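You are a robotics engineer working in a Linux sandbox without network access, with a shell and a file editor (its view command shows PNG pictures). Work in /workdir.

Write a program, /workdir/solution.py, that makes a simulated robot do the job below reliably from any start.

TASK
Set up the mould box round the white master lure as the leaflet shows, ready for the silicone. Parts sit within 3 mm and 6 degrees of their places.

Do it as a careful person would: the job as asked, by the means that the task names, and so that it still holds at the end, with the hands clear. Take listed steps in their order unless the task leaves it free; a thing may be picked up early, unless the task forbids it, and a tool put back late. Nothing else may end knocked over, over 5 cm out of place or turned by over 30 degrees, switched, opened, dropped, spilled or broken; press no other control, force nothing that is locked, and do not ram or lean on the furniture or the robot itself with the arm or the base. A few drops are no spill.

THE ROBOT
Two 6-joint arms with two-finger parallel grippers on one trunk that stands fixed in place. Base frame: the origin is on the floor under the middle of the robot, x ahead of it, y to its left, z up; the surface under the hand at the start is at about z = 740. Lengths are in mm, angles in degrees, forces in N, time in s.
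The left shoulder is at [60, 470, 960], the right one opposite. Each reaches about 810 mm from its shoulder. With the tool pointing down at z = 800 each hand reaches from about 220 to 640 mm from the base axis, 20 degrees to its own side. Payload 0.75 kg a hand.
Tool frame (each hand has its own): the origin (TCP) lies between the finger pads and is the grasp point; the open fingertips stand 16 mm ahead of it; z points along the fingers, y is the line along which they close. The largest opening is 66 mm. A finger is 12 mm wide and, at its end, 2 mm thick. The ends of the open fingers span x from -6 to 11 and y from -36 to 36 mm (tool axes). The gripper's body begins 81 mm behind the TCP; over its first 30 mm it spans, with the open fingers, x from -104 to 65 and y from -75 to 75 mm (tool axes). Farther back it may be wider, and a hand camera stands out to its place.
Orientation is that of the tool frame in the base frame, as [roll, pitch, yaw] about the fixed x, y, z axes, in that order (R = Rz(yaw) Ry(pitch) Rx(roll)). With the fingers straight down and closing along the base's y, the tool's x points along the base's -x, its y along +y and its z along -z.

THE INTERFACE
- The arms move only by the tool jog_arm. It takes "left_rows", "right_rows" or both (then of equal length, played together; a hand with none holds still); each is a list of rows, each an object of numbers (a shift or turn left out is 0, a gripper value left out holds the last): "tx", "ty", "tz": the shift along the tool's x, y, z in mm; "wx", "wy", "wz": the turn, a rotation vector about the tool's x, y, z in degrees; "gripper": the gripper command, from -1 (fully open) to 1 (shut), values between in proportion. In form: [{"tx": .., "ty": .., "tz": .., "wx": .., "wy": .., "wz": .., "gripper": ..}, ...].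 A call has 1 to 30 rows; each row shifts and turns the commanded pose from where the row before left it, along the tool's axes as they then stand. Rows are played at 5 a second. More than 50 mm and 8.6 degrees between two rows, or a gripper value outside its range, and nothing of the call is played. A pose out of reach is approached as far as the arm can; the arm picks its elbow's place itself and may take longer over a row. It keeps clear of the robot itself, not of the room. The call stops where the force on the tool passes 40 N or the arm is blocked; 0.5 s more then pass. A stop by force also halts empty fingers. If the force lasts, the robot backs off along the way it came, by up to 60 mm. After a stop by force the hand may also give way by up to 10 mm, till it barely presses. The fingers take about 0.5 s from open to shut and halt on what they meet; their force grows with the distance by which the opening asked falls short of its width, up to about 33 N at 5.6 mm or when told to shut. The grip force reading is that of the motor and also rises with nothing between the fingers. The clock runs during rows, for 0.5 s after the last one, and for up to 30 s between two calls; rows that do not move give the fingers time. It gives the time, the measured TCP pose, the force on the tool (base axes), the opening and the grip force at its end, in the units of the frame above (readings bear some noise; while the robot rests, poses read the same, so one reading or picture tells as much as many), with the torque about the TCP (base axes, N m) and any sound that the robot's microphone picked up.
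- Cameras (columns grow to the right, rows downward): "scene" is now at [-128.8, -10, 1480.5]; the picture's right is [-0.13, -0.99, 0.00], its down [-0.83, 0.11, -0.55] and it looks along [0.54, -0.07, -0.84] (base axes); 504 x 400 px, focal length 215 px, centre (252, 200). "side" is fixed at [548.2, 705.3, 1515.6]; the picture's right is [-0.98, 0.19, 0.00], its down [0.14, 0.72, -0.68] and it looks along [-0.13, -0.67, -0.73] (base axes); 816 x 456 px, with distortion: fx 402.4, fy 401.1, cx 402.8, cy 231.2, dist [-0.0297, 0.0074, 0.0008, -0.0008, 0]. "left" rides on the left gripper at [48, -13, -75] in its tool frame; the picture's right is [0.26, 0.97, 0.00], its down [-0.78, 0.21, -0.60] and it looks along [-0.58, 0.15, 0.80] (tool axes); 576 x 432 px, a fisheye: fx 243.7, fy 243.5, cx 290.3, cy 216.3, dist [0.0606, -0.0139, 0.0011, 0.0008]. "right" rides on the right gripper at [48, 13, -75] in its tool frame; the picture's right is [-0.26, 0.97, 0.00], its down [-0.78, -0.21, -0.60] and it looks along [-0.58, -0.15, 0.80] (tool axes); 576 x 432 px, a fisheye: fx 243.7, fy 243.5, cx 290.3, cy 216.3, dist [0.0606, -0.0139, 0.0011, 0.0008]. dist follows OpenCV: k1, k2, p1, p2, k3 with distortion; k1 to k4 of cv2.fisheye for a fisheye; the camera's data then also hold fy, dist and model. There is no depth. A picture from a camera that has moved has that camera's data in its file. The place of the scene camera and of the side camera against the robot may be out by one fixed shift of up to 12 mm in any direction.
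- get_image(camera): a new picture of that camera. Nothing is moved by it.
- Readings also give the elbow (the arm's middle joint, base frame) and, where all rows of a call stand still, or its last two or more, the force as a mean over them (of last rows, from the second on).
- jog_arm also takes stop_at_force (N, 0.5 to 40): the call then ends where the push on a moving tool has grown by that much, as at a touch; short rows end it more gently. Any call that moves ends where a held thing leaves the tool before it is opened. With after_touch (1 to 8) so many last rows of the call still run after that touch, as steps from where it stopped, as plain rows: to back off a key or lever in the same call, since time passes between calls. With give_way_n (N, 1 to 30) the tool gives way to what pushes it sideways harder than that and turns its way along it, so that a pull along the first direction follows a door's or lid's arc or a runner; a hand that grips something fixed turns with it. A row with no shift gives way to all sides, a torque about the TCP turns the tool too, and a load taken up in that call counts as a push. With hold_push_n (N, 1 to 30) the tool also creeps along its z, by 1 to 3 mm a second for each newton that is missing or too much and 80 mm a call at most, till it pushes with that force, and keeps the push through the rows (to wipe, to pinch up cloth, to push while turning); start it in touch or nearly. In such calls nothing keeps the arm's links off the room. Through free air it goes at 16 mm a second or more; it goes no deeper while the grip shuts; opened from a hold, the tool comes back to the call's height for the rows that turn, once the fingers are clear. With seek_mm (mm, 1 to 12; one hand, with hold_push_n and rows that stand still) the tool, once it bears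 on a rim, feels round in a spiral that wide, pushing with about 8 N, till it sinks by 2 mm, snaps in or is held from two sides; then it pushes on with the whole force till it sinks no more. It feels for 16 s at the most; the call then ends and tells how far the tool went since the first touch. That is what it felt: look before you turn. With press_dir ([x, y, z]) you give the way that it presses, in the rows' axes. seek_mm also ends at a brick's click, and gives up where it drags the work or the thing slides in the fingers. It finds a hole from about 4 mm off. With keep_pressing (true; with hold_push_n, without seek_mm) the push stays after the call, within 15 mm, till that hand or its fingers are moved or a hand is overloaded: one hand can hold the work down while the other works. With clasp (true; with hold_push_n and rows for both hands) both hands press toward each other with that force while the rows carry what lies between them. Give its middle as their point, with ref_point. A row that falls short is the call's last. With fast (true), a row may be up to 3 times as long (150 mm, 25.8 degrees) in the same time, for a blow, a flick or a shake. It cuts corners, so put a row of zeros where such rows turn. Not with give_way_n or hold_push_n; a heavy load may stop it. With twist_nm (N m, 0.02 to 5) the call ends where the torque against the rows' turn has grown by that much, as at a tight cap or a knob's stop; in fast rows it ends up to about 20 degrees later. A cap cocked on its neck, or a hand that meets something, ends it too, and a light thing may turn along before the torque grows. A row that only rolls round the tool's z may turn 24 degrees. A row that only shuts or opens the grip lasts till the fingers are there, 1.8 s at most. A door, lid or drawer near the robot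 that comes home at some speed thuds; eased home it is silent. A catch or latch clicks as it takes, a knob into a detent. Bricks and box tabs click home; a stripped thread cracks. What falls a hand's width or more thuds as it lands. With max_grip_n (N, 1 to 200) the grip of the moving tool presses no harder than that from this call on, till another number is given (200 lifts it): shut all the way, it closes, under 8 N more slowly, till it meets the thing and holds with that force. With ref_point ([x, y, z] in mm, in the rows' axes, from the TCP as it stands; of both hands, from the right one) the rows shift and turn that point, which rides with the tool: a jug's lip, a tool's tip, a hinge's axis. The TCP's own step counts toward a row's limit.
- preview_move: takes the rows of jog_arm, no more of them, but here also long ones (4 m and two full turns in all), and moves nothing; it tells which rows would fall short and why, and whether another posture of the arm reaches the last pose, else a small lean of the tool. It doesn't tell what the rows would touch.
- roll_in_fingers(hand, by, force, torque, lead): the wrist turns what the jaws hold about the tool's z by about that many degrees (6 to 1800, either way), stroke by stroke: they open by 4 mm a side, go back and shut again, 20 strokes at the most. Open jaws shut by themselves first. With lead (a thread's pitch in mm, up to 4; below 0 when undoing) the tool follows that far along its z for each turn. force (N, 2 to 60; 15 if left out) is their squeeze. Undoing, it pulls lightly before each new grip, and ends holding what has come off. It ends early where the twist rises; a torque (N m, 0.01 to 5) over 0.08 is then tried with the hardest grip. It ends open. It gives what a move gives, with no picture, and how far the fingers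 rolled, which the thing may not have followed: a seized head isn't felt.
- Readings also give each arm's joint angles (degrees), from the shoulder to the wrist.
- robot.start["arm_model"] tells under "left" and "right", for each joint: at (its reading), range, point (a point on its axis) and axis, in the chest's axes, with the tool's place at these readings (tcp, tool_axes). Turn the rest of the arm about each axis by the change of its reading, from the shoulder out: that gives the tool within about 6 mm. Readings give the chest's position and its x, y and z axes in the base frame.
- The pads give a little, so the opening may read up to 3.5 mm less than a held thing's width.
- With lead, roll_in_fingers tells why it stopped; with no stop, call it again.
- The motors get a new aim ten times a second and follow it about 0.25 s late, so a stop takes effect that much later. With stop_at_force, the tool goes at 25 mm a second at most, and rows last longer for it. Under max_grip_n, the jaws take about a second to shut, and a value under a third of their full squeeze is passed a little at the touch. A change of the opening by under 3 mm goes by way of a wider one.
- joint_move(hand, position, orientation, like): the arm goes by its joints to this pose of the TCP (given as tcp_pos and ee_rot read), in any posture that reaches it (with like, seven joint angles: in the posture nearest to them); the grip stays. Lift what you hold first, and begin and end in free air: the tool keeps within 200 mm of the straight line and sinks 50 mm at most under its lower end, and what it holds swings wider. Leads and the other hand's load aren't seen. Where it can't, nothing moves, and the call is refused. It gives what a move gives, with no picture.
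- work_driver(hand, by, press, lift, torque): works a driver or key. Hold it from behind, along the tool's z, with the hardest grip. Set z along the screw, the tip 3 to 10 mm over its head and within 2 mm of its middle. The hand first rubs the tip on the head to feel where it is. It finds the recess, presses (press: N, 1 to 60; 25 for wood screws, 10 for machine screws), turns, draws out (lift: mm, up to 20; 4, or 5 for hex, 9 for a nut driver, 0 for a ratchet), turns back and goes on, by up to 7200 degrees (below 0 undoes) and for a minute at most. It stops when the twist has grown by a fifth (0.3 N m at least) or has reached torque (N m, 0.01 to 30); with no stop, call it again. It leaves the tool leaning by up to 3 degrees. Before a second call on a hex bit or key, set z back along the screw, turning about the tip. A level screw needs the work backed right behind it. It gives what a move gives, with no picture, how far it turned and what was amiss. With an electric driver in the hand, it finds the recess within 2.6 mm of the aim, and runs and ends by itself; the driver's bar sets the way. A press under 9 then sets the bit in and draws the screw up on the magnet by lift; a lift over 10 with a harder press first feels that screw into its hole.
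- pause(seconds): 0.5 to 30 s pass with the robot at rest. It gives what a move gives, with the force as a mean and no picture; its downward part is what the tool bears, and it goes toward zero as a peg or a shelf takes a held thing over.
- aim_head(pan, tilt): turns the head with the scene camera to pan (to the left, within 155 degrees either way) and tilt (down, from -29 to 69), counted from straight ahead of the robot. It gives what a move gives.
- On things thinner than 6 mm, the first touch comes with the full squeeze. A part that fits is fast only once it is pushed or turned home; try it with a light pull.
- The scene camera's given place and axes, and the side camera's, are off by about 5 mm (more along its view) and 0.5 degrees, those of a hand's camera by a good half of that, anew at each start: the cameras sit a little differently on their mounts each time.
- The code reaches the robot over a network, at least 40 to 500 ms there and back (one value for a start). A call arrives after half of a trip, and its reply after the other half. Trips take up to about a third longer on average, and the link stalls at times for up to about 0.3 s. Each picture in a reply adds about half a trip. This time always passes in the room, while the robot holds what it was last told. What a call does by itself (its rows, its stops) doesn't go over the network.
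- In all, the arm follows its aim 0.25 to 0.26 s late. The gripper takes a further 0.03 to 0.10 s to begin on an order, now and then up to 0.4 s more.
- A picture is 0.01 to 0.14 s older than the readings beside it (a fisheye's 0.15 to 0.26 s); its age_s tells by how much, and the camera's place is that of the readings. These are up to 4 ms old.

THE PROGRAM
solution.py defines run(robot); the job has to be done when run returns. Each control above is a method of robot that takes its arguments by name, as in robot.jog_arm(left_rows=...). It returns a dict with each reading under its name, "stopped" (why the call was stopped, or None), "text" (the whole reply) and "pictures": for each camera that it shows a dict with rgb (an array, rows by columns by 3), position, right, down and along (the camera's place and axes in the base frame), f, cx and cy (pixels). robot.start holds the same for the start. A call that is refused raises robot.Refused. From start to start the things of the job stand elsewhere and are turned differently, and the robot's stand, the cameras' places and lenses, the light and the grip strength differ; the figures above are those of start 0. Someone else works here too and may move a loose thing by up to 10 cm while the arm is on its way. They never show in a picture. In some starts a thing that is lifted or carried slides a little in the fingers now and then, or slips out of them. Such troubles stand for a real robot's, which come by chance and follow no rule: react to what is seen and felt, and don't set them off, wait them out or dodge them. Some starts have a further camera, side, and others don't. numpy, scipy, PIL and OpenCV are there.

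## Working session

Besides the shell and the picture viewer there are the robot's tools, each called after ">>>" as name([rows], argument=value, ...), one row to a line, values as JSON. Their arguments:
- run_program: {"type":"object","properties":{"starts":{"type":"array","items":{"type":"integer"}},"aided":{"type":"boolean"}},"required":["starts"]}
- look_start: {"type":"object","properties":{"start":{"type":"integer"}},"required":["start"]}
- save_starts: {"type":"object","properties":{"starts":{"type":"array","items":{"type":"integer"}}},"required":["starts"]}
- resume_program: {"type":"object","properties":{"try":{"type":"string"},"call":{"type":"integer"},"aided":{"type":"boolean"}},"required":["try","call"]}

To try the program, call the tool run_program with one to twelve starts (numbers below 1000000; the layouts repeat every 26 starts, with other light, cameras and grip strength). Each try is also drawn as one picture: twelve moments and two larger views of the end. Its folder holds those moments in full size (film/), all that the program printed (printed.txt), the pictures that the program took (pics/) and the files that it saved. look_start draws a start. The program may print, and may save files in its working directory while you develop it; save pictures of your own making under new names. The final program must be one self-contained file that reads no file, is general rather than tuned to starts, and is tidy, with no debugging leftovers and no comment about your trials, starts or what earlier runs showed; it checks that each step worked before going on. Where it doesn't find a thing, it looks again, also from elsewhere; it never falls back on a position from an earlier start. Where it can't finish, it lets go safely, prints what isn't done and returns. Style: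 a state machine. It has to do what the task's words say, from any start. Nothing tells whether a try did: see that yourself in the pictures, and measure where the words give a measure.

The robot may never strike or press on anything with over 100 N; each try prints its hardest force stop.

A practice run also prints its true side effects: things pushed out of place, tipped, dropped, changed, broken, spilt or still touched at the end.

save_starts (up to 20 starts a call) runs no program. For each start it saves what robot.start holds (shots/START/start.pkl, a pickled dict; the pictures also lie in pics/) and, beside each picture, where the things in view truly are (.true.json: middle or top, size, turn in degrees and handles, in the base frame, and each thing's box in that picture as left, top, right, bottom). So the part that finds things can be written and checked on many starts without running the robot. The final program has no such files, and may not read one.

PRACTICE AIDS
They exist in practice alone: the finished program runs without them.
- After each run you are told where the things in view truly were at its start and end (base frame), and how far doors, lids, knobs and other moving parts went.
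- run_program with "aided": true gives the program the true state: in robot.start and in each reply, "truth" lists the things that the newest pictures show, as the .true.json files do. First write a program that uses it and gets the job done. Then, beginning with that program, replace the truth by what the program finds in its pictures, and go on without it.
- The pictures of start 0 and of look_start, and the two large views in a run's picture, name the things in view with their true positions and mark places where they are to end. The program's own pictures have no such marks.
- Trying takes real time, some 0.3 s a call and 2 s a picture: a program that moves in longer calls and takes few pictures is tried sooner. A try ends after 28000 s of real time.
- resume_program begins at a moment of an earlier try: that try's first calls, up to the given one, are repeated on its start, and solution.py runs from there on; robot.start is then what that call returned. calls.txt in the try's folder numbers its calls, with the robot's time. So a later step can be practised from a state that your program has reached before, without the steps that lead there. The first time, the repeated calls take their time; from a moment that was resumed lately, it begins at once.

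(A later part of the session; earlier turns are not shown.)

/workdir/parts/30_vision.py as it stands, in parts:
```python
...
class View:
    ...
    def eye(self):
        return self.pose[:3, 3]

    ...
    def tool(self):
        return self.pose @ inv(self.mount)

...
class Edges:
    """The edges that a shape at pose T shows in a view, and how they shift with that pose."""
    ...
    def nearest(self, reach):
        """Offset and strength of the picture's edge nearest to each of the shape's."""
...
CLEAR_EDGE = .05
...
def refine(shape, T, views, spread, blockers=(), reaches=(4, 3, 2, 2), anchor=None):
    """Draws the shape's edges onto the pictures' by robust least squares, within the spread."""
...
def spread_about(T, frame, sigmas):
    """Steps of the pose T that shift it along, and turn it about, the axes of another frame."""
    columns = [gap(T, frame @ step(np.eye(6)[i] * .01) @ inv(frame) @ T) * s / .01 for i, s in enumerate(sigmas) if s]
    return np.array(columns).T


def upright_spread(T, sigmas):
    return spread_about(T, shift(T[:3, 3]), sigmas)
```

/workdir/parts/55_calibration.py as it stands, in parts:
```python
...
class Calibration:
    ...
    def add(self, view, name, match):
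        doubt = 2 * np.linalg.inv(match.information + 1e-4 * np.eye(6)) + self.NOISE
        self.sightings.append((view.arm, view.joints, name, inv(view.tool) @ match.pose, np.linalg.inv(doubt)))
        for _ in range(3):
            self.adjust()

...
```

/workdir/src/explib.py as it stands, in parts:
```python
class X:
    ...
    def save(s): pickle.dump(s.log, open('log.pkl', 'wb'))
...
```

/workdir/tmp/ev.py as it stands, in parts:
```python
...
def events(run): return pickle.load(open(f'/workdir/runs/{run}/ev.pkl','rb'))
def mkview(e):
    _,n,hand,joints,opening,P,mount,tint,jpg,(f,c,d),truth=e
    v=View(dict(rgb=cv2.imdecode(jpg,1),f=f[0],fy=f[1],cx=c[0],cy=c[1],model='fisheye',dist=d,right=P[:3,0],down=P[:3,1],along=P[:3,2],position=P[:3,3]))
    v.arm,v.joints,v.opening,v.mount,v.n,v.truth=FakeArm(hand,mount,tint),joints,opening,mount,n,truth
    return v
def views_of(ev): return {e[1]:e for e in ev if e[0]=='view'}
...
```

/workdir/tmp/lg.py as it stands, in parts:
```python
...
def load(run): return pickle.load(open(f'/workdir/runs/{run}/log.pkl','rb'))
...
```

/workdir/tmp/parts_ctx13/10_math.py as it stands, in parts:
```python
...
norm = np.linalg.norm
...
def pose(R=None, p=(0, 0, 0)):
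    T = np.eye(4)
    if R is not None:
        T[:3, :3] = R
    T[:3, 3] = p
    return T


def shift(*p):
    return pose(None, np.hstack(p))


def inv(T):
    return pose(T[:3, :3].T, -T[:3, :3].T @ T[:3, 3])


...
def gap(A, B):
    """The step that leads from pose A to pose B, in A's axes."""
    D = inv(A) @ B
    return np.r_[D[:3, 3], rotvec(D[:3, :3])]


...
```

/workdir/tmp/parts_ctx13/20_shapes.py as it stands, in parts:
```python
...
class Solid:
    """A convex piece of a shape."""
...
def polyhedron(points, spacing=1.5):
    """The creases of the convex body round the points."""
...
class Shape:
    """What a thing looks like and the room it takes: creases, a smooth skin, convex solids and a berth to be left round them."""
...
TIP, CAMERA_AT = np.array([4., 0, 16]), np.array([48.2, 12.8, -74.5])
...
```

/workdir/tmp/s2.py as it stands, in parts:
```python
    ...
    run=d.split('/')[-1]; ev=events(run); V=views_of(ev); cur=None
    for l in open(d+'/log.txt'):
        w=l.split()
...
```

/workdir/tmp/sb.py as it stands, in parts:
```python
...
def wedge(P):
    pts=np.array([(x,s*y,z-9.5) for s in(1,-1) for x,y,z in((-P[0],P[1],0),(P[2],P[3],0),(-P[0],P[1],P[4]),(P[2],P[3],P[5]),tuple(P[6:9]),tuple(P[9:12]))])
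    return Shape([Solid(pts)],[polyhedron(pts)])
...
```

View /workdir/tmp/a.png

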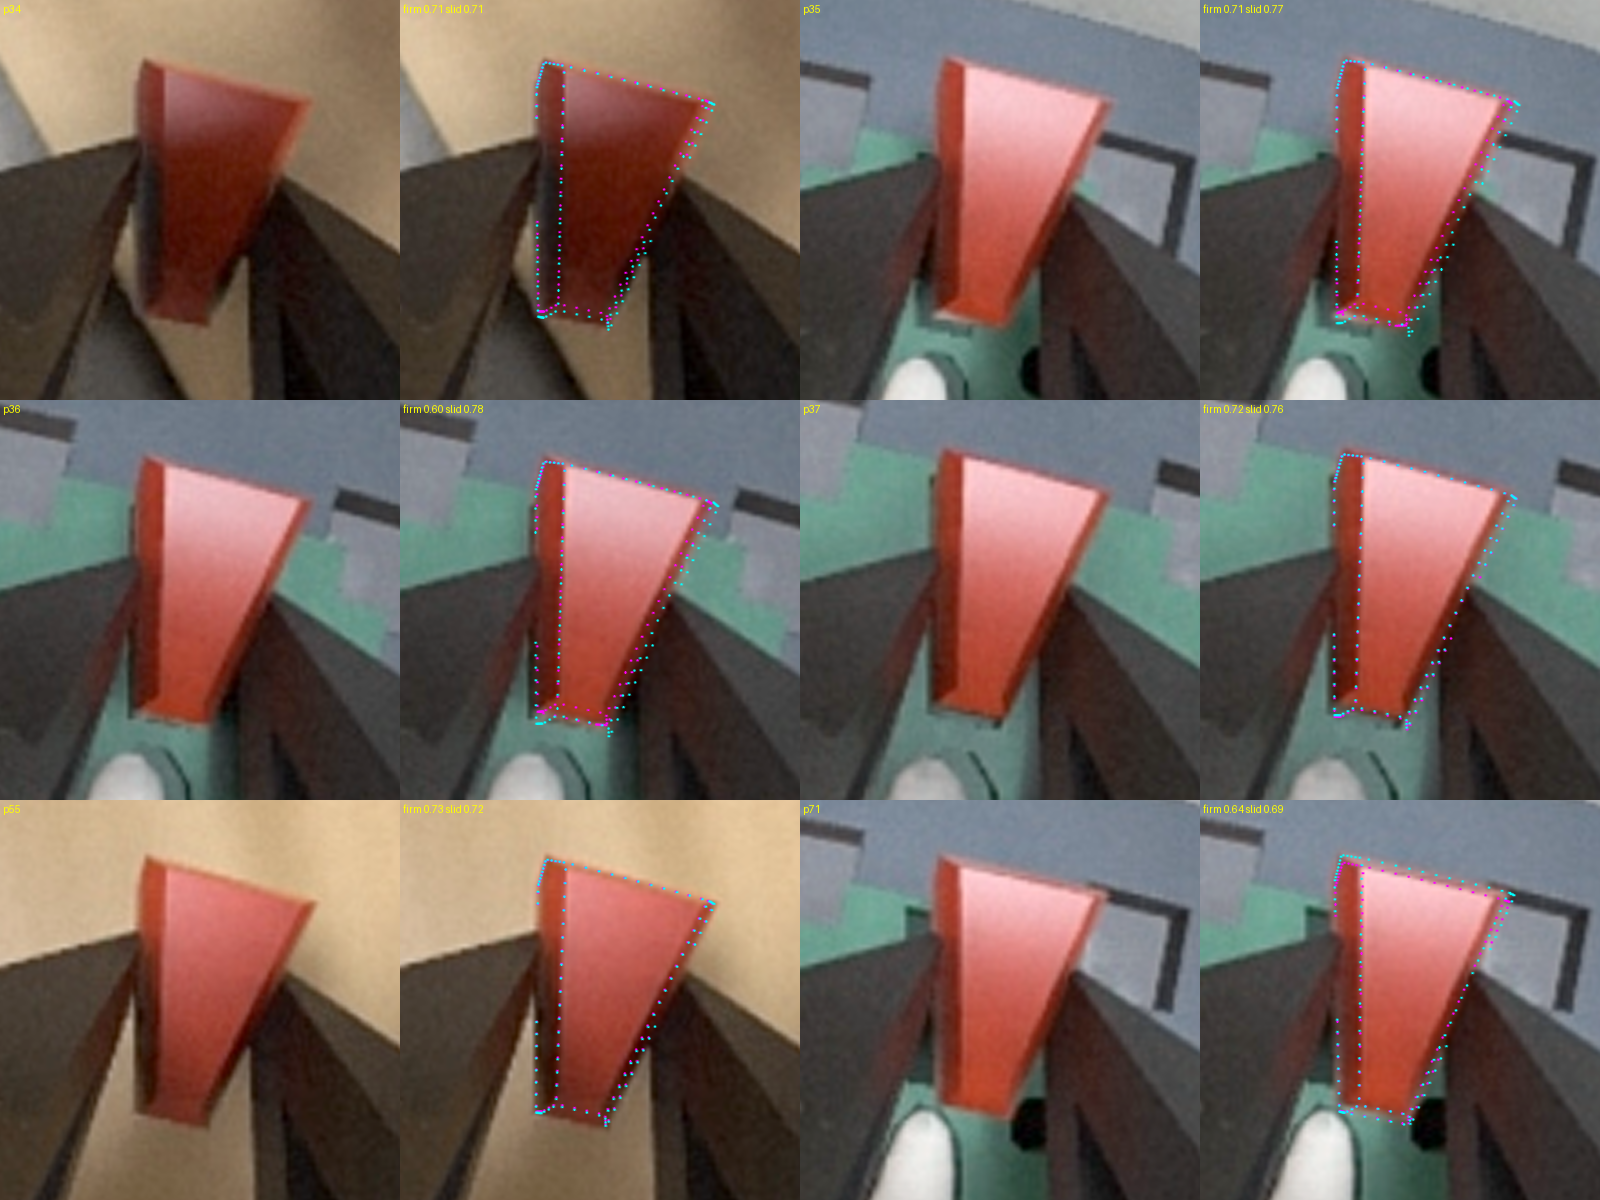

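```bash
cd /workdir; sed -n 1,100p parts/20_shapes.py | grep -n "def \|class " ; grep -n -A22 "def polyhedron" parts/20_shapes.py; grep -n -A32 "^class Shape" parts/20_shapes.py; ls runs | tr '\n' ' '
```

```text
3:class Solid:
6:    def __init__(self, points):
13:    def distance(self, points):
16:    def hides(self, eye, points, grow=0.):
29:def block(xs, ys, zs):
33:def rectangle(x, y, at=(0, 0)):
37:def circle(radius, at=(0, 0), count=16):
42:def crease(a, b, face, other, spacing=2.5):
50:def rim(outline, z, face=Z, spacing=2.5):
56:def prism(outline, low, high, spacing=2.5, upright_spacing=2.5):
64:def rounded(creases, by):
70:def apply_to_creases(T, creases):
74:def polyhedron(points, spacing=1.5):
83:def skin_of(rings):
91:class Shape:
94:    def __init__(self, solids, creases=(), skin=(), berth=0.):
74:def polyhedron(points, spacing=1.5):
75-    """The creases of the convex body round the points."""
76-    hull = ConvexHull(points)
77-    faces = hull.equations[:, :3]
78-    return np.vstack([crease(*hull.points[np.delete(hull.simplices[i], k)], faces[i], faces[j], spacing)
79-                      for i, around in enumerate(hull.neighbors) for k, j in enumerate(around)
80-                      if i < j and faces[i] @ faces[j] < .9999])
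81-
82-
83-def skin_of(rings):
84-    """Pairs of neighbouring points, each with its normal, on the smooth body through a stack of closed rings."""
85-    normals = unit(np.cross(np.roll(rings, -1, 1) - np.roll(rings, 1, 1), np.gradient(rings, axis=0)))
86-    grid = np.dstack([rings, normals])
87-    return np.vstack([np.dstack([grid, np.roll(grid, 1, 1)]).reshape(-1, 12),
88-                      np.dstack([grid[1:, ::4], grid[:-1, ::4]]).reshape(-1, 12)])
89-
90-
91-class Shape:
92-    """What a thing looks like and the room it takes: creases, a smooth skin, convex solids and a berth to be left round them."""
93-
94-    def __init__(self, solids, creases=(), skin=(), berth=0.):
95-        self.solids, self.berth = solids, berth
96-        self.creases = np.vstack([np.zeros((0, 12)), *creases])
91:class Shape:
92-    """What a thing looks like and the room it takes: creases, a smooth skin, convex solids and a berth to be left round them."""
93-
94-    def __init__(self, solids, creases=(), skin=(), berth=0.):
95-        self.solids, self.berth = solids, berth
96-        self.creases = np.vstack([np.zeros((0, 12)), *creases])
97-        self.skin = np.vstack([np.zeros((0, 12)), *skin])
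98-        self.corners = np.vstack([s.points for s in solids])
99-        self.radius = norm(self.corners, axis=1).max()
100-
101-    def hides(self, eye, points, grow=0.):
102-        return np.any([s.hides(eye, points, grow) for s in self.solids], 0)
103-
104-    def outline(self, eye):
105-        """Points and directions of the edges seen from the eye, and which of them border the background."""
106-        c = self.creases
107-        sight = unit(eye - c[:, :3])
108-        front = np.c_[(sight * c[:, 6:9]).sum(1), (sight * c[:, 9:]).sum(1)]
109-        sharp = (c[:, 6:9] * c[:, 9:]).sum(1) < .6
110-        seen = (front.max(1) > .02) & (sharp | (front.min(1) < 0) | (c[:, 6:9] == c[:, 9:]).all(1))
111-        a, b = (((eye - self.skin[:, i:i + 3]) * self.skin[:, i + 3:i + 6]).sum(1) for i in (0, 6))
112-        grazed = a * b < 0
113-        share = (a[grazed] / (a - b)[grazed])[:, None]
114-        contour = self.skin[grazed, :6] * (1 - share) + self.skin[grazed, 6:] * share
115-        points = np.vstack([c[seen, :3], contour[:, :3]])
116-        outward = np.vstack([c[seen, 6:9] + c[seen, 9:], contour[:, 3:]])
117-        along = np.vstack([c[seen, 3:6], unit(np.cross(eye - contour[:, :3], contour[:, 3:]))])
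118-        along[(np.cross(along, points - eye) * outward).sum(1) < 0] *= -1
119-        border = np.r_[front[seen].min(1) < 0, np.ones(grazed.sum(), bool)]
120-        clear = ~self.hides(eye, points, -.5)
121-        return points[clear], along[clear], border[clear]
122-
123-
003_start0 004_start0 004_start6 005_start1 005_start10 005_start11 005_start14 005_start16 005_start18 005_start2 005_start20 005_start22 005_start3 005_start4 005_start5 006_start0 006_start1 006_start10 006_start14 006_start3 006_start5 007_start0 008_start0 008_start3 009_start0 009_start5 010_start0 010_start5 010_start8 011_start0 011_start5 011_start8 012_start0 012_start1 012_start2 012_start5 012_start8 013_start0 013_start1 013_start11 013_start12 013_start13 013_start17 013_start22 013_start5 014_start0 014_start1 014_start11 014_start12 014_start13 014_start17 014_start22 014_start5 015_start1 015_start11 015_start13 015_start16 015_start17 015_start18 015_start22 015_start24 016_start0 017_start11 017_start16 017_start17 017_start22 017_start24 017_start3 017_start6 017_start9 018_start11 018_start16 018_start18 018_start22 018_start24 018_start3 018_start44 018_start6 019_start15 019_start19 019_start37 019_start42 019_start48 019_start50 019_start7 019_start70 020_start26 020_start27 020_start28 020_start30 020_start31 020_start34 020_start35 020_start63 021_start21 021_start23 021_start25 021_start53 021_start56 021_start60 021_start74 021_start76 022_start36 022_start38 022_start40 022_start43 022_start46 022_start79 022_start82 022_start86 
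```

```bash
cd /workdir; cat > tmp/w2.py <<'E'
from ev import *
import glob,os
D=[]
for r in sorted(glob.glob('/workdir/runs/0[12][0-9]_start*')):
    run=os.path.basename(r)
    if run<'017' or not os.path.exists(r+'/ev.pkl'): continue
    ev=events(run); V=views_of(ev); by={}
    for e in ev:
        if e[0]=='match' and e[2]=='wedge': by.setdefault(e[1],[]).append(e)
    k=0
    for n,ms in by.items():
        e=ms[0] if V[n][4]<32 and V[n][4]>10 and len(ms)==3 else max(ms,key=lambda e:e[5])
        if e[5]<.55 or e[6]<70: continue
        v=V[n]; t=[t for t in v[10] if 'wedge' in t['name']]
        held=len(ms)>=3 and 10<v[4]<30 and abs(e[8][:3,1]).max()<.51 
        rel=inv(e[7])@e[4]
        if norm(rel[:3,3])>170: continue
        D.append(dict(run=run,n=n,v=v,rel=rel,prior=inv(e[7])@e[3],held=held,score=e[5],truth=t[0] if t else None,nm=len(ms)))
pickle.dump(D,open('/workdir/tmp/wedge.pkl','wb')); print(len(D),sum(d['held'] for d in D))
E
python3 tmp/w2.py
cat > tmp/w3.py <<'E'
from ev import *
D=pickle.load(open('/workdir/tmp/wedge.pkl','rb')); rng=np.random.default_rng(0)
held=[d for d in D if d['held']]; rest=[d for d in D if not d['held'] and d['truth'] and d['truth']['tilt']<3]
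def pick(L,per):
    out={}
    for d in rng.permutation(L): out.setdefault(d['run'],[]); out[d['run']]+= [d]*(len(out[d['run']])<per)
    return sum(out.values(),[])
S=pick(held,2)+pick(rest,2); print(len(S))
for d in S: d['V']=mkview(d['v']); d['T']=d['V'].pose@d['rel']; d['T0']=d['T'].copy()
p=np.array([(-14.2, 3.8, 0), (14, 10.1, 0), (-14.2, 3.8, 9.9), (14, 10.1, 12.4), (-13.1, 2.8, 14.4), (12.3, 8, 18.8)])
p0=p.copy()
def pts(p): return np.array([(x,s*y,z-9.5) for s in (1,-1) for x,y,z in p])
pairs=np.array(list(itertools.combinations(range(12),2)))
for it in range(12):
    P=pts(p); shape=Shape([Solid(P)],[polyhedron(P)])
    # drop creases that split nearly flat faces
    c=shape.creases; shape.creases=c[(c[:,6:9]*c[:,9:]).sum(1)<.995]
    H=np.eye(18)/np.array([[1,1,.01]]*2+[[1,1,2]]*4).ravel()**2; g=-H@(p-p0).ravel(); sc=[]
    reach=3 if it<3 else 2
    for d in S:
        v=d['V']; sig=(1,1,1,1,1.5,1) if d['held'] else (2,2,.5,.4,.4,3)
        sp=spread_about(d['T'],v.tool@shift(TIP),sig) if d['held'] else upright_spread(d['T'],sig)
        m=refine(shape,d['T'],[v],sp,(),(reach,2),anchor=d['T0']); d['T']=m.pose; sc.append(m.score)
        e=Edges(v,shape,d['T']); off,st=e.nearest(reach)
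        a,b=P[pairs[:,0]],P[pairs[:,1]]; t=np.clip(np.einsum('npj,pj->np',e.points[:,None]-a,b-a)/((b-a)**2).sum(1),0,1)
        k=norm(a+t[...,None]*(b-a)-e.points[:,None],axis=2).argmin(1); t=t[np.arange(e.count),k]
        Js=np.zeros((e.count,6,3))
        for idx,w in ((pairs[k,0],1-t),(pairs[k,1],t)):
            np.add.at(Js,(np.arange(e.count),idx%6),w[:,None]*e.jacobian[:,:3]*np.c_[np.ones(e.count),np.where(idx<6,1,-1),np.ones(e.count)])
        Js=Js.reshape(e.count,18); A=e.jacobian@sp
        w=e.share*np.minimum(st/CLEAR_EDGE,1)**2/(1+(off/(.35*reach))**2)**2*.3
        held_=np.linalg.lstsq(sp,gap(d['T0'],d['T']),rcond=None)[0]
        Hp=A.T@(A*w[:,None])+np.eye(A.shape[1]); B=Js.T@(A*w[:,None]); gp=A.T@(w*off)-held_
        H+=Js.T@(Js*w[:,None])-B@np.linalg.solve(Hp,B.T); g+=Js.T@(w*off)-B@np.linalg.solve(Hp,gp)
    p=p+1.5*np.linalg.solve(H,g).reshape(6,3)
    hs=np.array([d['held'] for d in S]); sc=np.array(sc)
    print(it,'held %.3f rest %.3f'%(sc[hs].mean(),sc[~hs].mean()),p.round(2).tolist(),flush=True)
print(np.sqrt(np.diag(np.linalg.inv(H))).reshape(6,3))
np.save('/workdir/tmp/wp.npy',p)
E
time python3 tmp/w3.py
```

```text
532 225
152
0 held 0.742 rest 0.717 [[-14.19, 3.9, -0.0], [14.07, 10.06, 0.0], [-14.13, 3.75, 9.26], [14.15, 10.16, 12.56], [-13.09, 2.8, 14.24], [12.31, 8.02, 18.71]]
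1 held 0.742 rest 0.721 [[-14.23, 3.92, -0.0], [14.03, 10.04, 0.0], [-14.14, 3.73, 9.21], [14.13, 10.19, 12.78], [-13.13, 2.79, 14.2], [12.29, 8.03, 18.73]]
2 held 0.742 rest 0.722 [[-14.23, 3.93, -0.0], [14.03, 10.04, 0.0], [-14.12, 3.72, 9.2], [14.15, 10.2, 12.86], [-13.13, 2.79, 14.17], [12.29, 8.03, 18.73]]
3 held 0.740 rest 0.720 [[-14.22, 3.9, 0.0], [14.01, 10.05, 0.0], [-14.15, 3.76, 9.18], [14.12, 10.2, 12.93], [-13.14, 2.77, 14.22], [12.27, 8.04, 18.78]]
4 held 0.738 rest 0.718 [[-14.2, 3.9, -0.0], [14.02, 10.05, 0.0], [-14.16, 3.79, 9.01], [14.13, 10.2, 12.91], [-13.14, 2.76, 14.24], [12.27, 8.04, 18.78]]
5 held 0.736 rest 0.716 [[-14.21, 3.89, -0.0], [14.02, 10.05, 0.0], [-14.15, 3.8, 9.01], [14.13, 10.2, 12.9], [-13.15, 2.75, 14.26], [12.27, 8.04, 18.79]]
6 held 0.739 rest 0.717 [[-14.2, 3.89, -0.0], [14.02, 10.05, 0.0], [-14.14, 3.82, 8.9], [14.13, 10.2, 12.89], [-13.15, 2.74, 14.26], [12.27, 8.04, 18.79]]
7 held 0.738 rest 0.717 [[-14.21, 3.89, -0.0], [14.02, 10.04, 0.0], [-14.13, 3.83, 8.85], [14.14, 10.2, 12.87], [-13.15, 2.73, 14.26], [12.27, 8.04, 18.79]]
8 held 0.739 rest 0.717 [[-14.21, 3.89, -0.0], [14.02, 10.04, 0.0], [-14.14, 3.84, 8.74], [14.14, 10.2, 12.86], [-13.15, 2.73, 14.26], [12.27, 8.04, 18.79]]
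9 held 0.739 rest 0.718 [[-14.22, 3.88, -0.0], [14.02, 10.04, 0.0], [-14.13, 3.84, 8.8], [14.13, 10.2, 12.89], [-13.16, 2.72, 14.26], [12.27, 8.04, 18.79]]
10 held 0.740 rest 0.718 [[-14.22, 3.89, -0.0], [14.03, 10.04, 0.0], [-14.13, 3.84, 8.75], [14.14, 10.2, 12.87], [-13.17, 2.72, 14.26], [12.27, 8.04, 18.79]]
11 held 0.739 rest 0.719 [[-14.22, 3.88, -0.0], [14.03, 10.04, 0.0], [-14.14, 3.84, 8.74], [14.14, 10.2, 12.88], [-13.17, 2.72, 14.26], [12.27, 8.04, 18.79]]
[[0.14 0.07 0.01]
 [0.13 0.07 0.01]
 [0.18 0.08 0.61]
 [0.12 0.06 0.32]
 [0.13 0.04 0.13]
 [0.11 0.04 0.1 ]]
real	0m16.133s
user	0m15.249s
sys	0m0.877s
```

```bash
cd /workdir; grep -H "SLID" runs/02[0-2]*/log.txt runs/019*/log.txt | sed 's/runs\///; s/\/log.txt//; s/_start/_/' | cut -c1-200 | sed 's/  */ /g' | head -120
```

```text
020_26: 266.8 c112 GRASP p38 hold [ 4.3 0.1 1.1 -4.0 2.3 7.7] 0.62/131 0.81,0.80, SLID o35.1 F 27.0
020_26: 451.0 c225 obs p70 [ 1.9 0.7 44.4 0.7 -0.8 -0.0] 0.86/298 hold [-0.7 -0.4 1.5 0.1 -0.5 -0.1] 0.78/23 1.00,0.86, SLID o7.5 TRUE [-17.6 -32.5 0.0] t0
020_26: 491.0 c253 GRASP p78 hold [-1.5 0.3 1.5 -0.2 -0.5 0.1] 0.65/25 0.86,0.84, SLID o7.5 F 27.0
020_26: 805.8 c470 GRASP p139 hold [-1.2 -0.0 -1.5 -0.2 -4.2 -0.1] 0.76/71 0.82,0.99, SLID o3.9 F 26.6
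020_27: 303.5 c134 look p41 hold [ 8.6 1.0 4.7 -2.3 -0.8 2.5] 0.53/141 0.62,0.80,0.76,0.81,0.60,0.81, SLID o30.2
020_27: 535.0 c267 obs p77 [ -0.7 -3.1 45.8 -23.8 -5.8 -0.3] 0.87/296 hold [ 4.0 0.1 0.3 0.1 24.6 0.2] 0.31/35 0.36,0.79,0.79,0.62,0.79,0.68, SLID o7.5 TRUE [-2.4 -3.6 46.0] t24
020_27: 644.1 c325 GRASP p93 hold [ 0.3 0.8 -7.7 -0.1 0.0 0.1] 0.09/30 0.94,0.94,0.81,0.98,0.42,0.50, SLID o7.5 F 33.0
020_27: 674.7 c347 obs p99 [ 0.3 -0.1 46.3 -3.8 -1.9 -0.0] 0.67/344 hold [-2.2 0.2 -1.4 -0.1 -5.0 0.0] 0.43/22 0.51,0.78,0.45,0.67,0.61,0.52, SLID o7.5 TRUE [37.6 -0.1 0.0] t0
020_27:1465.4 c710 GRASP p205 hold [-6.0 -0.2 -6.4 -0.4 -0.6 0.5] 0.26/143 0.42,0.38,0.30,0.39,0.33,0.33, SLID o19.1 F 32.9
020_28: 260.1 c129 GRASP p40 hold [-2.1 0.2 4.9 -0.6 1.5 0.6] 0.75/84 0.95,0.96, SLID o26.9 F 33.5
020_30: 169.8 c66 obs p25 [ 0.6 -0.7 9.9 6.1 -0.3 -0.6] 0.86/59 hold [ 4.3 -0.0 2.7 0.4 11.4 -0.2] 0.27/404 0.30,0.74,0.40,0.36,0.36,0.15, SLID o58.1 TRUE [ 1.0 0.0 10.0] t6
020_30: 184.5 c75 obs p26 [ 0.5 3.5 17.6 11.7 1.6 -0.2] 1.00/30 hold [22.5 -0.1 8.8 1.5 23.3 -1.5] 0.18/188 0.22,0.22,0.70,0.22,0.26,0.22, SLID o58.1 TRUE [ 1.0 8.0 28.0] t16
020_30: 502.9 c221 GRASP p65 hold [ -2.2 0.3 -2.0 -0.2 -21.2 0.1] 0.50/18 0.71,0.78,0.67,0.94,0.59,0.72, SLID o7.5 F 25.8
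020_30: 560.5 c245 obs p72 [ 1.3 -2.4 16.1 -0.7 0.0 -0.0] 0.77/206 hold [-2.1 0.0 2.6 -0.0 -0.0 0.0] 0.46/26 0.75,0.75,0.67,0.91,0.63,0.75, SLID o7.5 TRUE [-1.3 0.5 16.0] t179
020_30: 628.0 c273 look p80 hold [-1.0 0.1 0.3 0.0 0.1 0.0] 0.50/12 0.85,0.54,0.80,0.79,0.33,0.41, SLID o7.5
020_30: 674.2 c293 obs p85 [ -3.7 -6.7 36.8 -12.6 -11.0 -0.1] 0.71/263 hold [ -0.7 -0.2 4.2 -0.1 -18.1 0.2] 0.44/31 0.58,0.77,0.49,0.73,0.48,0.72, SLID o7.8 TRUE [-7.3 -1.5 38.0] t2
020_30: 705.2 c314 obs p91 [3.3 0.1 4.2 0.0 0.0 0.0] 0.78/291 hold [ -2.9 -0.1 4.3 -0.1 -18.0 0.2] 0.31/15 0.58,0.47,0.67,0.61,0.60,0.41, SLID o7.5 TRUE [-5.3 2.5 8.0] t41
020_30: 854.1 c393 obs p116 [ 0.8 0.4 42.8 0.9 -0.1 0.0] 0.88/324 hold [-4.6 -0.1 1.7 -0.3 -0.6 0.1] 0.63/20 0.90,0.81, SLID o7.5 TRUE [-0.3 -1.7 45.0] t1
020_30:1208.1 c632 look p183 hold [ 1.8 0.1 -4.5 -0.8 13.2 -0.0] 0.69/54 0.75,0.96, SLID o4.1 [-4.5 -4.8 32.0 -2.1 11.7 -1.8] TRUE [ 5.0 -3.8 32.8] t12
020_30:1210.6 c634 look p184 hold [ 1.8 0.1 -5.3 -1.0 24.9 0.6] 0.59/64 0.60,0.95, SLID o4.1 [-0.4 -5.9 32.8 -1.5 10.8 -1.4] TRUE [ 6.0 0.2 31.8] t12
020_31: 433.3 c197 obs p58 [ 0.2 1.1 48.6 -7.6 -3.6 -0.0] 0.74/285 hold [-3.6 0.3 -1.4 -0.5 -8.0 0.2] 0.41/24 0.39,0.74,0.60,0.64,0.53,0.56, SLID o7.6 TRUE [-0.5 3.0 49.0] t1
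020_31: 481.2 c225 obs p66 [ 0.3 -2.6 45.0 -1.5 -1.1 -0.0] 0.74/273 hold [ 0.2 0.6 4.4 -0.5 -0.2 0.3] 0.62/35 0.86,0.84, SLID o7.6 TRUE [-1.5 0.0 47.0] t0
020_31: 673.2 c363 obs p105 [-2.7 -0.6 43.1 -0.7 1.0 -0.3] 0.91/260 hold [-1.1 -0.2 1.9 -0.1 0.4 0.2] 0.72/160 0.89,0.90, SLID o19.1 TRUE [-1.9 -1.4 42.8] t1
020_31: 807.6 c470 GRASP p136 hold [ 0.0 -0.4 1.3 0.0 0.2 0.7] 0.79/75 0.94,0.94, SLID o3.9 F 33.2
020_31: 931.1 c576 obs p166 [-1.6 0.2 1.4 -0.3 0.8 0.2] 0.76/305 hold [ 3.5 0.1 -4.2 0.1 -0.2 0.4] 0.35/17 1.00,0.96,0.97,0.96,0.90,0.27, SLID o3.9 TRUE [-0.2 -0.4 0.8] t0
020_34: 334.7 c180 GRASP p55 hold [-1.0 -0.1 3.1 0.0 -0.2 -0.0] 0.70/28 0.92,0.67, SLID o7.6 F 26.6
020_34: 818.2 c440 obs p128 [ 2.7 1.4 10.1 0.3 -0.5 0.1] 0.79/47 hold [-0.9 0.3 3.0 -0.0 -0.1 0.2] 0.48/32 0.76,0.82,0.52,0.64,0.59,0.70, SLID o19.1 TRUE [-0.4 0.8 10.8] t179
020_34: 826.2 c445 obs p129 [ 13.8 -1.7 20.8 -3.1 -45.5 -1.7] 0.69/52 hold [ -4.4 0.3 3.1 0.9 -44.7 0.1] 0.49/32 0.65,0.54,0.75,0.57,0.69,0.81, SLID o19.1 TRUE [-1.4 0.8 11.8] t179
020_34: 834.8 c449 obs p130 [-20.1 -2.2 50.9 0.4 36.7 -0.2] 0.85/224 hold [ 1.3 0.5 -2.6 2.0 -8.8 -0.8] 0.32/142 0.33,0.76,0.74,0.62,0.69,0.31, SLID o19.1 TRUE [-20.4 -2.2 51.8] t135
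020_34:1043.8 c588 obs p169 [ 1.4 -1.4 43.4 -1.5 -16.1 0.1] 0.67/477 hold [ 2.0 -0.1 4.7 -0.3 -15.4 -0.4] 0.61/55 0.62,0.93, SLID o4.1 TRUE [ 2.5 -0.8 42.8] t19
020_35: 746.3 c435 look p127 hold [-0.6 -0.1 -5.0 0.5 0.3 -0.3] 0.78/55 0.96,0.96, SLID o4.2 [-2.6 -1.0 37.0 0.3 -0.3 -0.1] TRUE [-2.7 1.1 36.8] t1
020_63: 590.4 c357 obs p103 [ 1.4 1.7 21.8 -8.6 0.1 -0.5] 0.89/217 hold [ 0.3 0.0 -1.4 -0.7 -12.4 -0.3] 0.54/157 0.53,0.81,0.63,0.76,0.30,0.45, SLID o19.4 TRUE [ 1.3 2.5 22.8] t8
020_63: 833.2 c528 obs p153 [ 4.3 1.9 64.3 0.2 -0.8 1.1] 0.83/500 hold [ 4.6 -0.0 3.0 -0.4 0.2 -0.9] 0.72/70 0.91,0.88, SLID o3.8 TRUE [ 5.4 2.4 62.8] t2
021_21: 892.5 c515 look p145 hold [ 0.9 0.5 -2.2 -0.7 0.4 0.5] 0.70/58 0.93,0.93, SLID o4.0 [-0.1 -0.8 29.8 -0.3 0.0 -0.2] TRUE [ 0.2 -1.4 26.8] t1
021_23: 820.0 c482 look p144 hold [ 3.7 0.5 2.2 -0.8 -1.0 0.1] 0.69/48 0.94,0.97, SLID o3.7 [-2.4 -1.5 22.7 0.0 -0.1 0.6] TRUE [ 1.1 -0.4 20.8] t2
021_25: 366.6 c150 look p46 hold [-0.2 0.1 1.9 0.6 0.5 -0.6] 0.66/89 0.88,0.82, SLID o17.8
021_53: 441.4 c232 obs p68 [ 0.1 1.4 15.3 -0.0 -0.5 -1.2] 0.91/207 hold [ 5.8 0.4 -6.9 -0.8 -0.1 0.6] 0.32/91 0.53,0.53,0.48,0.53,0.42,0.47, SLID o17.9 TRUE [-2.1 0.5 6.5] t2
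021_53: 513.3 c271 obs p78 [-0.0 4.6 58.8 0.5 0.7 -0.8] 0.92/248 hold [ 2.5 -0.1 -14.4 -0.3 0.2 0.5] 0.32/95 0.58,0.62,0.58,0.65,0.34,0.63, SLID o17.3 TRUE [-2.5 2.5 43.5] t1
021_53: 580.9 c303 obs p87 [ 5.0 4.4 56.3 -22.9 0.1 -1.9] 0.91/247 hold [ 6.8 0.2 -8.7 -0.6 -23.1 0.7] 0.30/102 0.35,0.38,0.48,0.58,0.31,0.39, SLID o18.4 TRUE [ 3.8 0.5 48.5] t1
021_53: 844.9 c396 GRASP p114 hold [-1.8 -0.4 -9.5 -0.3 -0.3 0.4] 0.27/96 0.47,0.52,0.48,0.49,0.39,0.46, SLID o17.2 F 22.6
021_53: 849.6 c398 look p115 hold [ 0.2 -1.1 -7.4 -0.9 -0.4 1.0] 0.36/105 0.56,0.69,0.57,0.55,0.50,0.57, SLID o17.2
021_53: 878.1 c418 obs p120 [ 0.8 5.9 56.8 -0.4 0.4 -0.7] 0.92/245 hold [ 1.5 -0.4 -13.7 -0.3 -0.1 1.1] 0.31/94 0.62,0.68,0.61,0.66,0.34,0.68, SLID o17.0 TRUE [-1.7 3.5 44.5] t0
021_53: 933.6 c449 obs p129 [ 5.2 3.0 59.0 0.3 0.1 -2.1] 0.95/240 hold [ 2.8 -0.5 -14.4 -0.6 -0.2 0.7] 0.43/97 0.64,0.62,0.67,0.68,0.49,0.65, SLID o17.5 TRUE [ 3.1 0.5 47.5] t1
021_53: 995.5 c483 obs p140 [ 6.9 2.5 56.6 0.4 0.6 -0.8] 0.97/223 hold [ 4.0 -0.4 -16.7 -0.2 -0.0 0.1] 0.39/96 0.57,0.61,0.60,0.64,0.64,0.56, SLID o17.2 TRUE [ 4.3 -2.5 39.5] t1
021_53:1054.5 c517 obs p151 [ 6.5 4.5 54.8 -20.5 -0.6 -1.3] 0.95/235 hold [ 6.2 -0.4 -10.5 -0.5 -21.0 0.5] 0.37/104 0.54,0.67,0.60,0.67,0.38,0.67, SLID o18.4 TRUE [ 5.3 0.5 47.5] t1
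021_53:1121.9 c550 GRASP p159 hold [ 0.1 -0.8 -11.7 0.1 -0.4 -0.1] 0.22/92 0.46,0.51,0.44,0.51,0.45,0.52, SLID o16.7 F 22.7
021_53:1151.6 c570 GRASP p164 hold [ 3.3 -0.5 -7.0 -0.0 -21.4 0.6] 0.29/95 0.41,0.51,0.42,0.55,0.42,0.57, SLID o17.2 F 22.7
021_53:1188.0 c592 obs p170 [ 4.1 -0.5 56.0 0.6 -0.2 -1.1] 0.95/249 hold [ 1.8 -0.6 -10.1 -0.2 0.8 0.4] 0.26/94 0.63,0.65,0.66,0.68,0.50,0.61, SLID o17.3 TRUE [ 3.1 -2.5 44.5] t3
021_53:1294.3 c658 obs p188 [ 0.5 7.3 16.8 -18.2 -1.1 -1.2] 0.90/195 hold [ 6.1 0.1 -6.9 -0.2 -18.5 0.3] 0.34/96 0.49,0.56,0.42,0.60,0.37,0.56, SLID o17.9 TRUE [-1.7 1.5 6.5] t2
021_60: 478.4 c243 GRASP p75 hold [-3.7 0.2 0.2 0.1 -0.9 -0.1] 0.58/22 0.97,0.89, SLID o7.5 F 32.9
021_74: 936.0 c578 look p164 hold [ 0.4 0.2 4.6 -0.4 -0.6 0.3] 0.24/21 0.97,0.97,0.82,0.82,0.29,0.25, SLID o3.6 [2.4 1.1 9.7 0.5 0.5 0.1] TRUE [3.7 1.2 7.8] t3
021_76: 841.3 c452 obs p131 [ 1.2 0.2 31.8 0.6 0.6 -0.3] 0.94/161 hold [-3.7 0.3 2.5 0.0 -1.2 0.4] 0.53/155 0.69,0.69,0.49,0.69,0.35,0.33, SLID o19.1 TRUE [ 0.7 1.3 33.8] t0
022_38: 194.6 c77 GRASP p26 hold [-2.5 0.5 9.1 2.2 -5.4 -2.1] 0.26/123 0.73,0.79,0.76,0.78,0.22,0.76, SLID o23.8 F 31.9
022_38: 276.2 c111 obs p36 [-1.6 1.0 20.3 -0.1 -0.7 0.2] 0.88/211 hold [ 4.3 0.2 -3.7 0.2 -0.1 -0.1] 0.60/116 0.78,0.79, SLID o14.0 TRUE [-0.6 0.8 16.5] t2
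022_43: 277.7 c130 GRASP p40 hold [-2.7 0.5 3.9 0.8 -0.7 -0.7] 0.71/81 0.94,0.93, SLID o26.7 F 31.9
022_43: 609.1 c251 GRASP p74 hold [-0.0 -0.1 1.2 1.1 64.9 -0.8] 0.41/87 0.41,0.41,0.61,0.39,0.85,0.48, SLID o26.7 F 31.7
022_43: 673.6 c287 obs p83 [-3.0 1.4 -4.4 0.9 -0.7 0.5] 0.94/185 hold [-2.9 0.6 2.9 0.3 0.3 -0.1] 0.55/66 0.88,0.86,0.73,0.84,0.65,0.53, SLID o16.2 TRUE [0.4 0.6 0.5] t1
022_46:1084.8 c505 look p152 hold [-4.1 -0.1 0.4 -0.1 7.9 -0.1] 0.53/21 0.67,0.97,0.81,0.77,0.73,0.68, SLID o7.5
022_46:1134.6 c525 GRASP p157 hold [-0.1 0.1 -2.0 -0.0 -0.0 -0.0] 0.22/24 0.57,0.62,0.63,0.58,0.52,0.64, SLID o7.5 F 28.6
022_46:1234.4 c570 look p167 hold [ -3.7 -0.1 -1.6 -0.0 -42.7 -0.1] 0.27/30 0.52,0.56,0.31,0.61,0.30,0.71, SLID o7.5
022_79: 250.0 c111 GRASP p36 hold [ 8.5 1.0 6.9 -1.4 -1.2 1.4] 0.57/133 0.70,0.86, SLID o29.5 F 30.9
019_15: 315.6 c146 GRASP p45 hold [-2.5 0.2 2.1 0.2 1.3 0.9] 0.60/101 0.79,0.80, SLID o16.4 F 32.6
019_15: 392.2 c189 GRASP p57 hold [-1.3 0.4 0.2 0.0 -0.0 0.0] 0.75/26 1.00,1.00, SLID o7.4 F 32.8
019_15:1014.6 c566 obs p159 [ 1.3 1.5 1.6 0.0 -0.9 0.4] 0.66/500 hold [-0.3 0.1 -2.5 0.3 0.0 0.4] 0.53/15 0.90,0.82,0.99,0.86,0.49,0.50, SLID o3.8 TRUE [-0.8 1.2 0.8] t1
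019_19: 286.0 c124 GRASP p39 hold [ 1.1 0.2 -1.7 0.1 0.7 -0.6] 0.68/102 0.83,0.86, SLID o17.2 F 33.0
019_19: 515.2 c243 look p70 hold [-2.3 0.2 -3.3 -0.0 -4.4 -0.0] 0.60/21 0.73,0.90, SLID o7.4
019_19: 588.4 c286 GRASP p81 hold [-0.6 0.1 1.7 -0.2 -4.0 0.0] 0.58/26 0.69,0.88, SLID o7.4 F 32.8
019_42: 266.8 c129 GRASP p40 hold [-0.0 0.4 2.5 0.1 1.4 -0.9] 0.61/102 0.77,0.75, SLID o15.5 F 30.1
019_42: 901.5 c536 obs p158 [ 0.6 0.2 1.8 -0.2 0.0 -0.3] 0.86/435 hold [-0.1 0.0 -3.4 0.0 0.1 0.1] 0.54/13 0.96,0.96,0.93,0.95,0.21,0.29, SLID o3.9 TRUE [ 0.3 -0.0 0.8] t0
019_48: 468.5 c243 GRASP p68 hold [ 3.0 0.2 -2.5 -0.0 -22.8 0.1] 0.54/34 0.69,0.71,0.70,0.86,0.48,0.84, SLID o7.2 F 32.8
019_48:1174.0 c682 GRASP p189 hold [-0.7 -0.0 11.8 1.3 -1.9 -0.0] 0.48/72 0.90,0.92,0.91,0.97,0.68,0.79, SLID o3.9 F 33.0
019_48:1354.7 c789 look p221 hold [ 6.1 0.1 1.5 -0.1 -0.7 0.5] 0.66/41 0.85,0.99, SLID o3.9 [-3.1 -0.2 25.5 0.2 -0.5 0.3] TRUE [ 1.7 0.4 27.8] t6
019_50: 483.5 c271 GRASP p79 hold [-2.7 0.4 1.0 0.1 -0.1 -0.0] 0.69/28 0.91,0.90, SLID o7.6 F 33.4
019_50: 580.5 c333 obs p96 [ 3.4 0.5 43.5 0.6 -0.3 0.0] 0.95/373 hold [ 0.0 -0.3 0.6 0.3 -0.3 -0.1] 0.75/24 1.00,1.00, SLID o7.6 TRUE [-31.9 21.0 0.0] t0
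019_7: 379.8 c186 GRASP p56 hold [-2.8 0.1 2.6 0.3 1.6 -0.2] 0.69/83 0.91,0.91, SLID o27.0 F 25.8
019_70: 332.1 c151 GRASP p47 hold [0.4 0.1 2.3 0.1 1.7 0.0] 0.72/84 0.90,0.92, SLID o26.9 F 33.3
019_70: 455.4 c209 obs p62 [ 1.9 -2.6 -0.8 -42.7 -25.0 0.1] 0.99/146 hold [-2.1 -0.3 2.9 -0.0 49.3 0.0] 0.27/20 0.35,0.45,0.42,0.49,0.71,0.45, SLID o7.4 TRUE [ 0.2 -0.3 0.0] t179
019_70: 516.8 c232 look p69 hold [ 2.0 0.1 -0.2 0.0 12.9 -0.0] 0.54/14 0.62,0.92,0.99,0.70,0.47,0.68, SLID o7.2
019_70: 560.9 c251 GRASP p73 hold [-0.8 -0.1 1.7 0.0 -0.2 -0.0] 0.43/30 0.62,0.78,0.64,0.82,0.59,0.82, SLID o7.4 F 32.8
019_70: 575.3 c258 obs p76 [-0.6 0.7 4.5 7.7 4.4 0.1] 0.88/194 hold [ 1.9 0.0 2.7 -0.1 8.6 0.0] 0.61/17 0.74,1.00, SLID o7.2 TRUE [-1.8 1.7 8.0] t0
```

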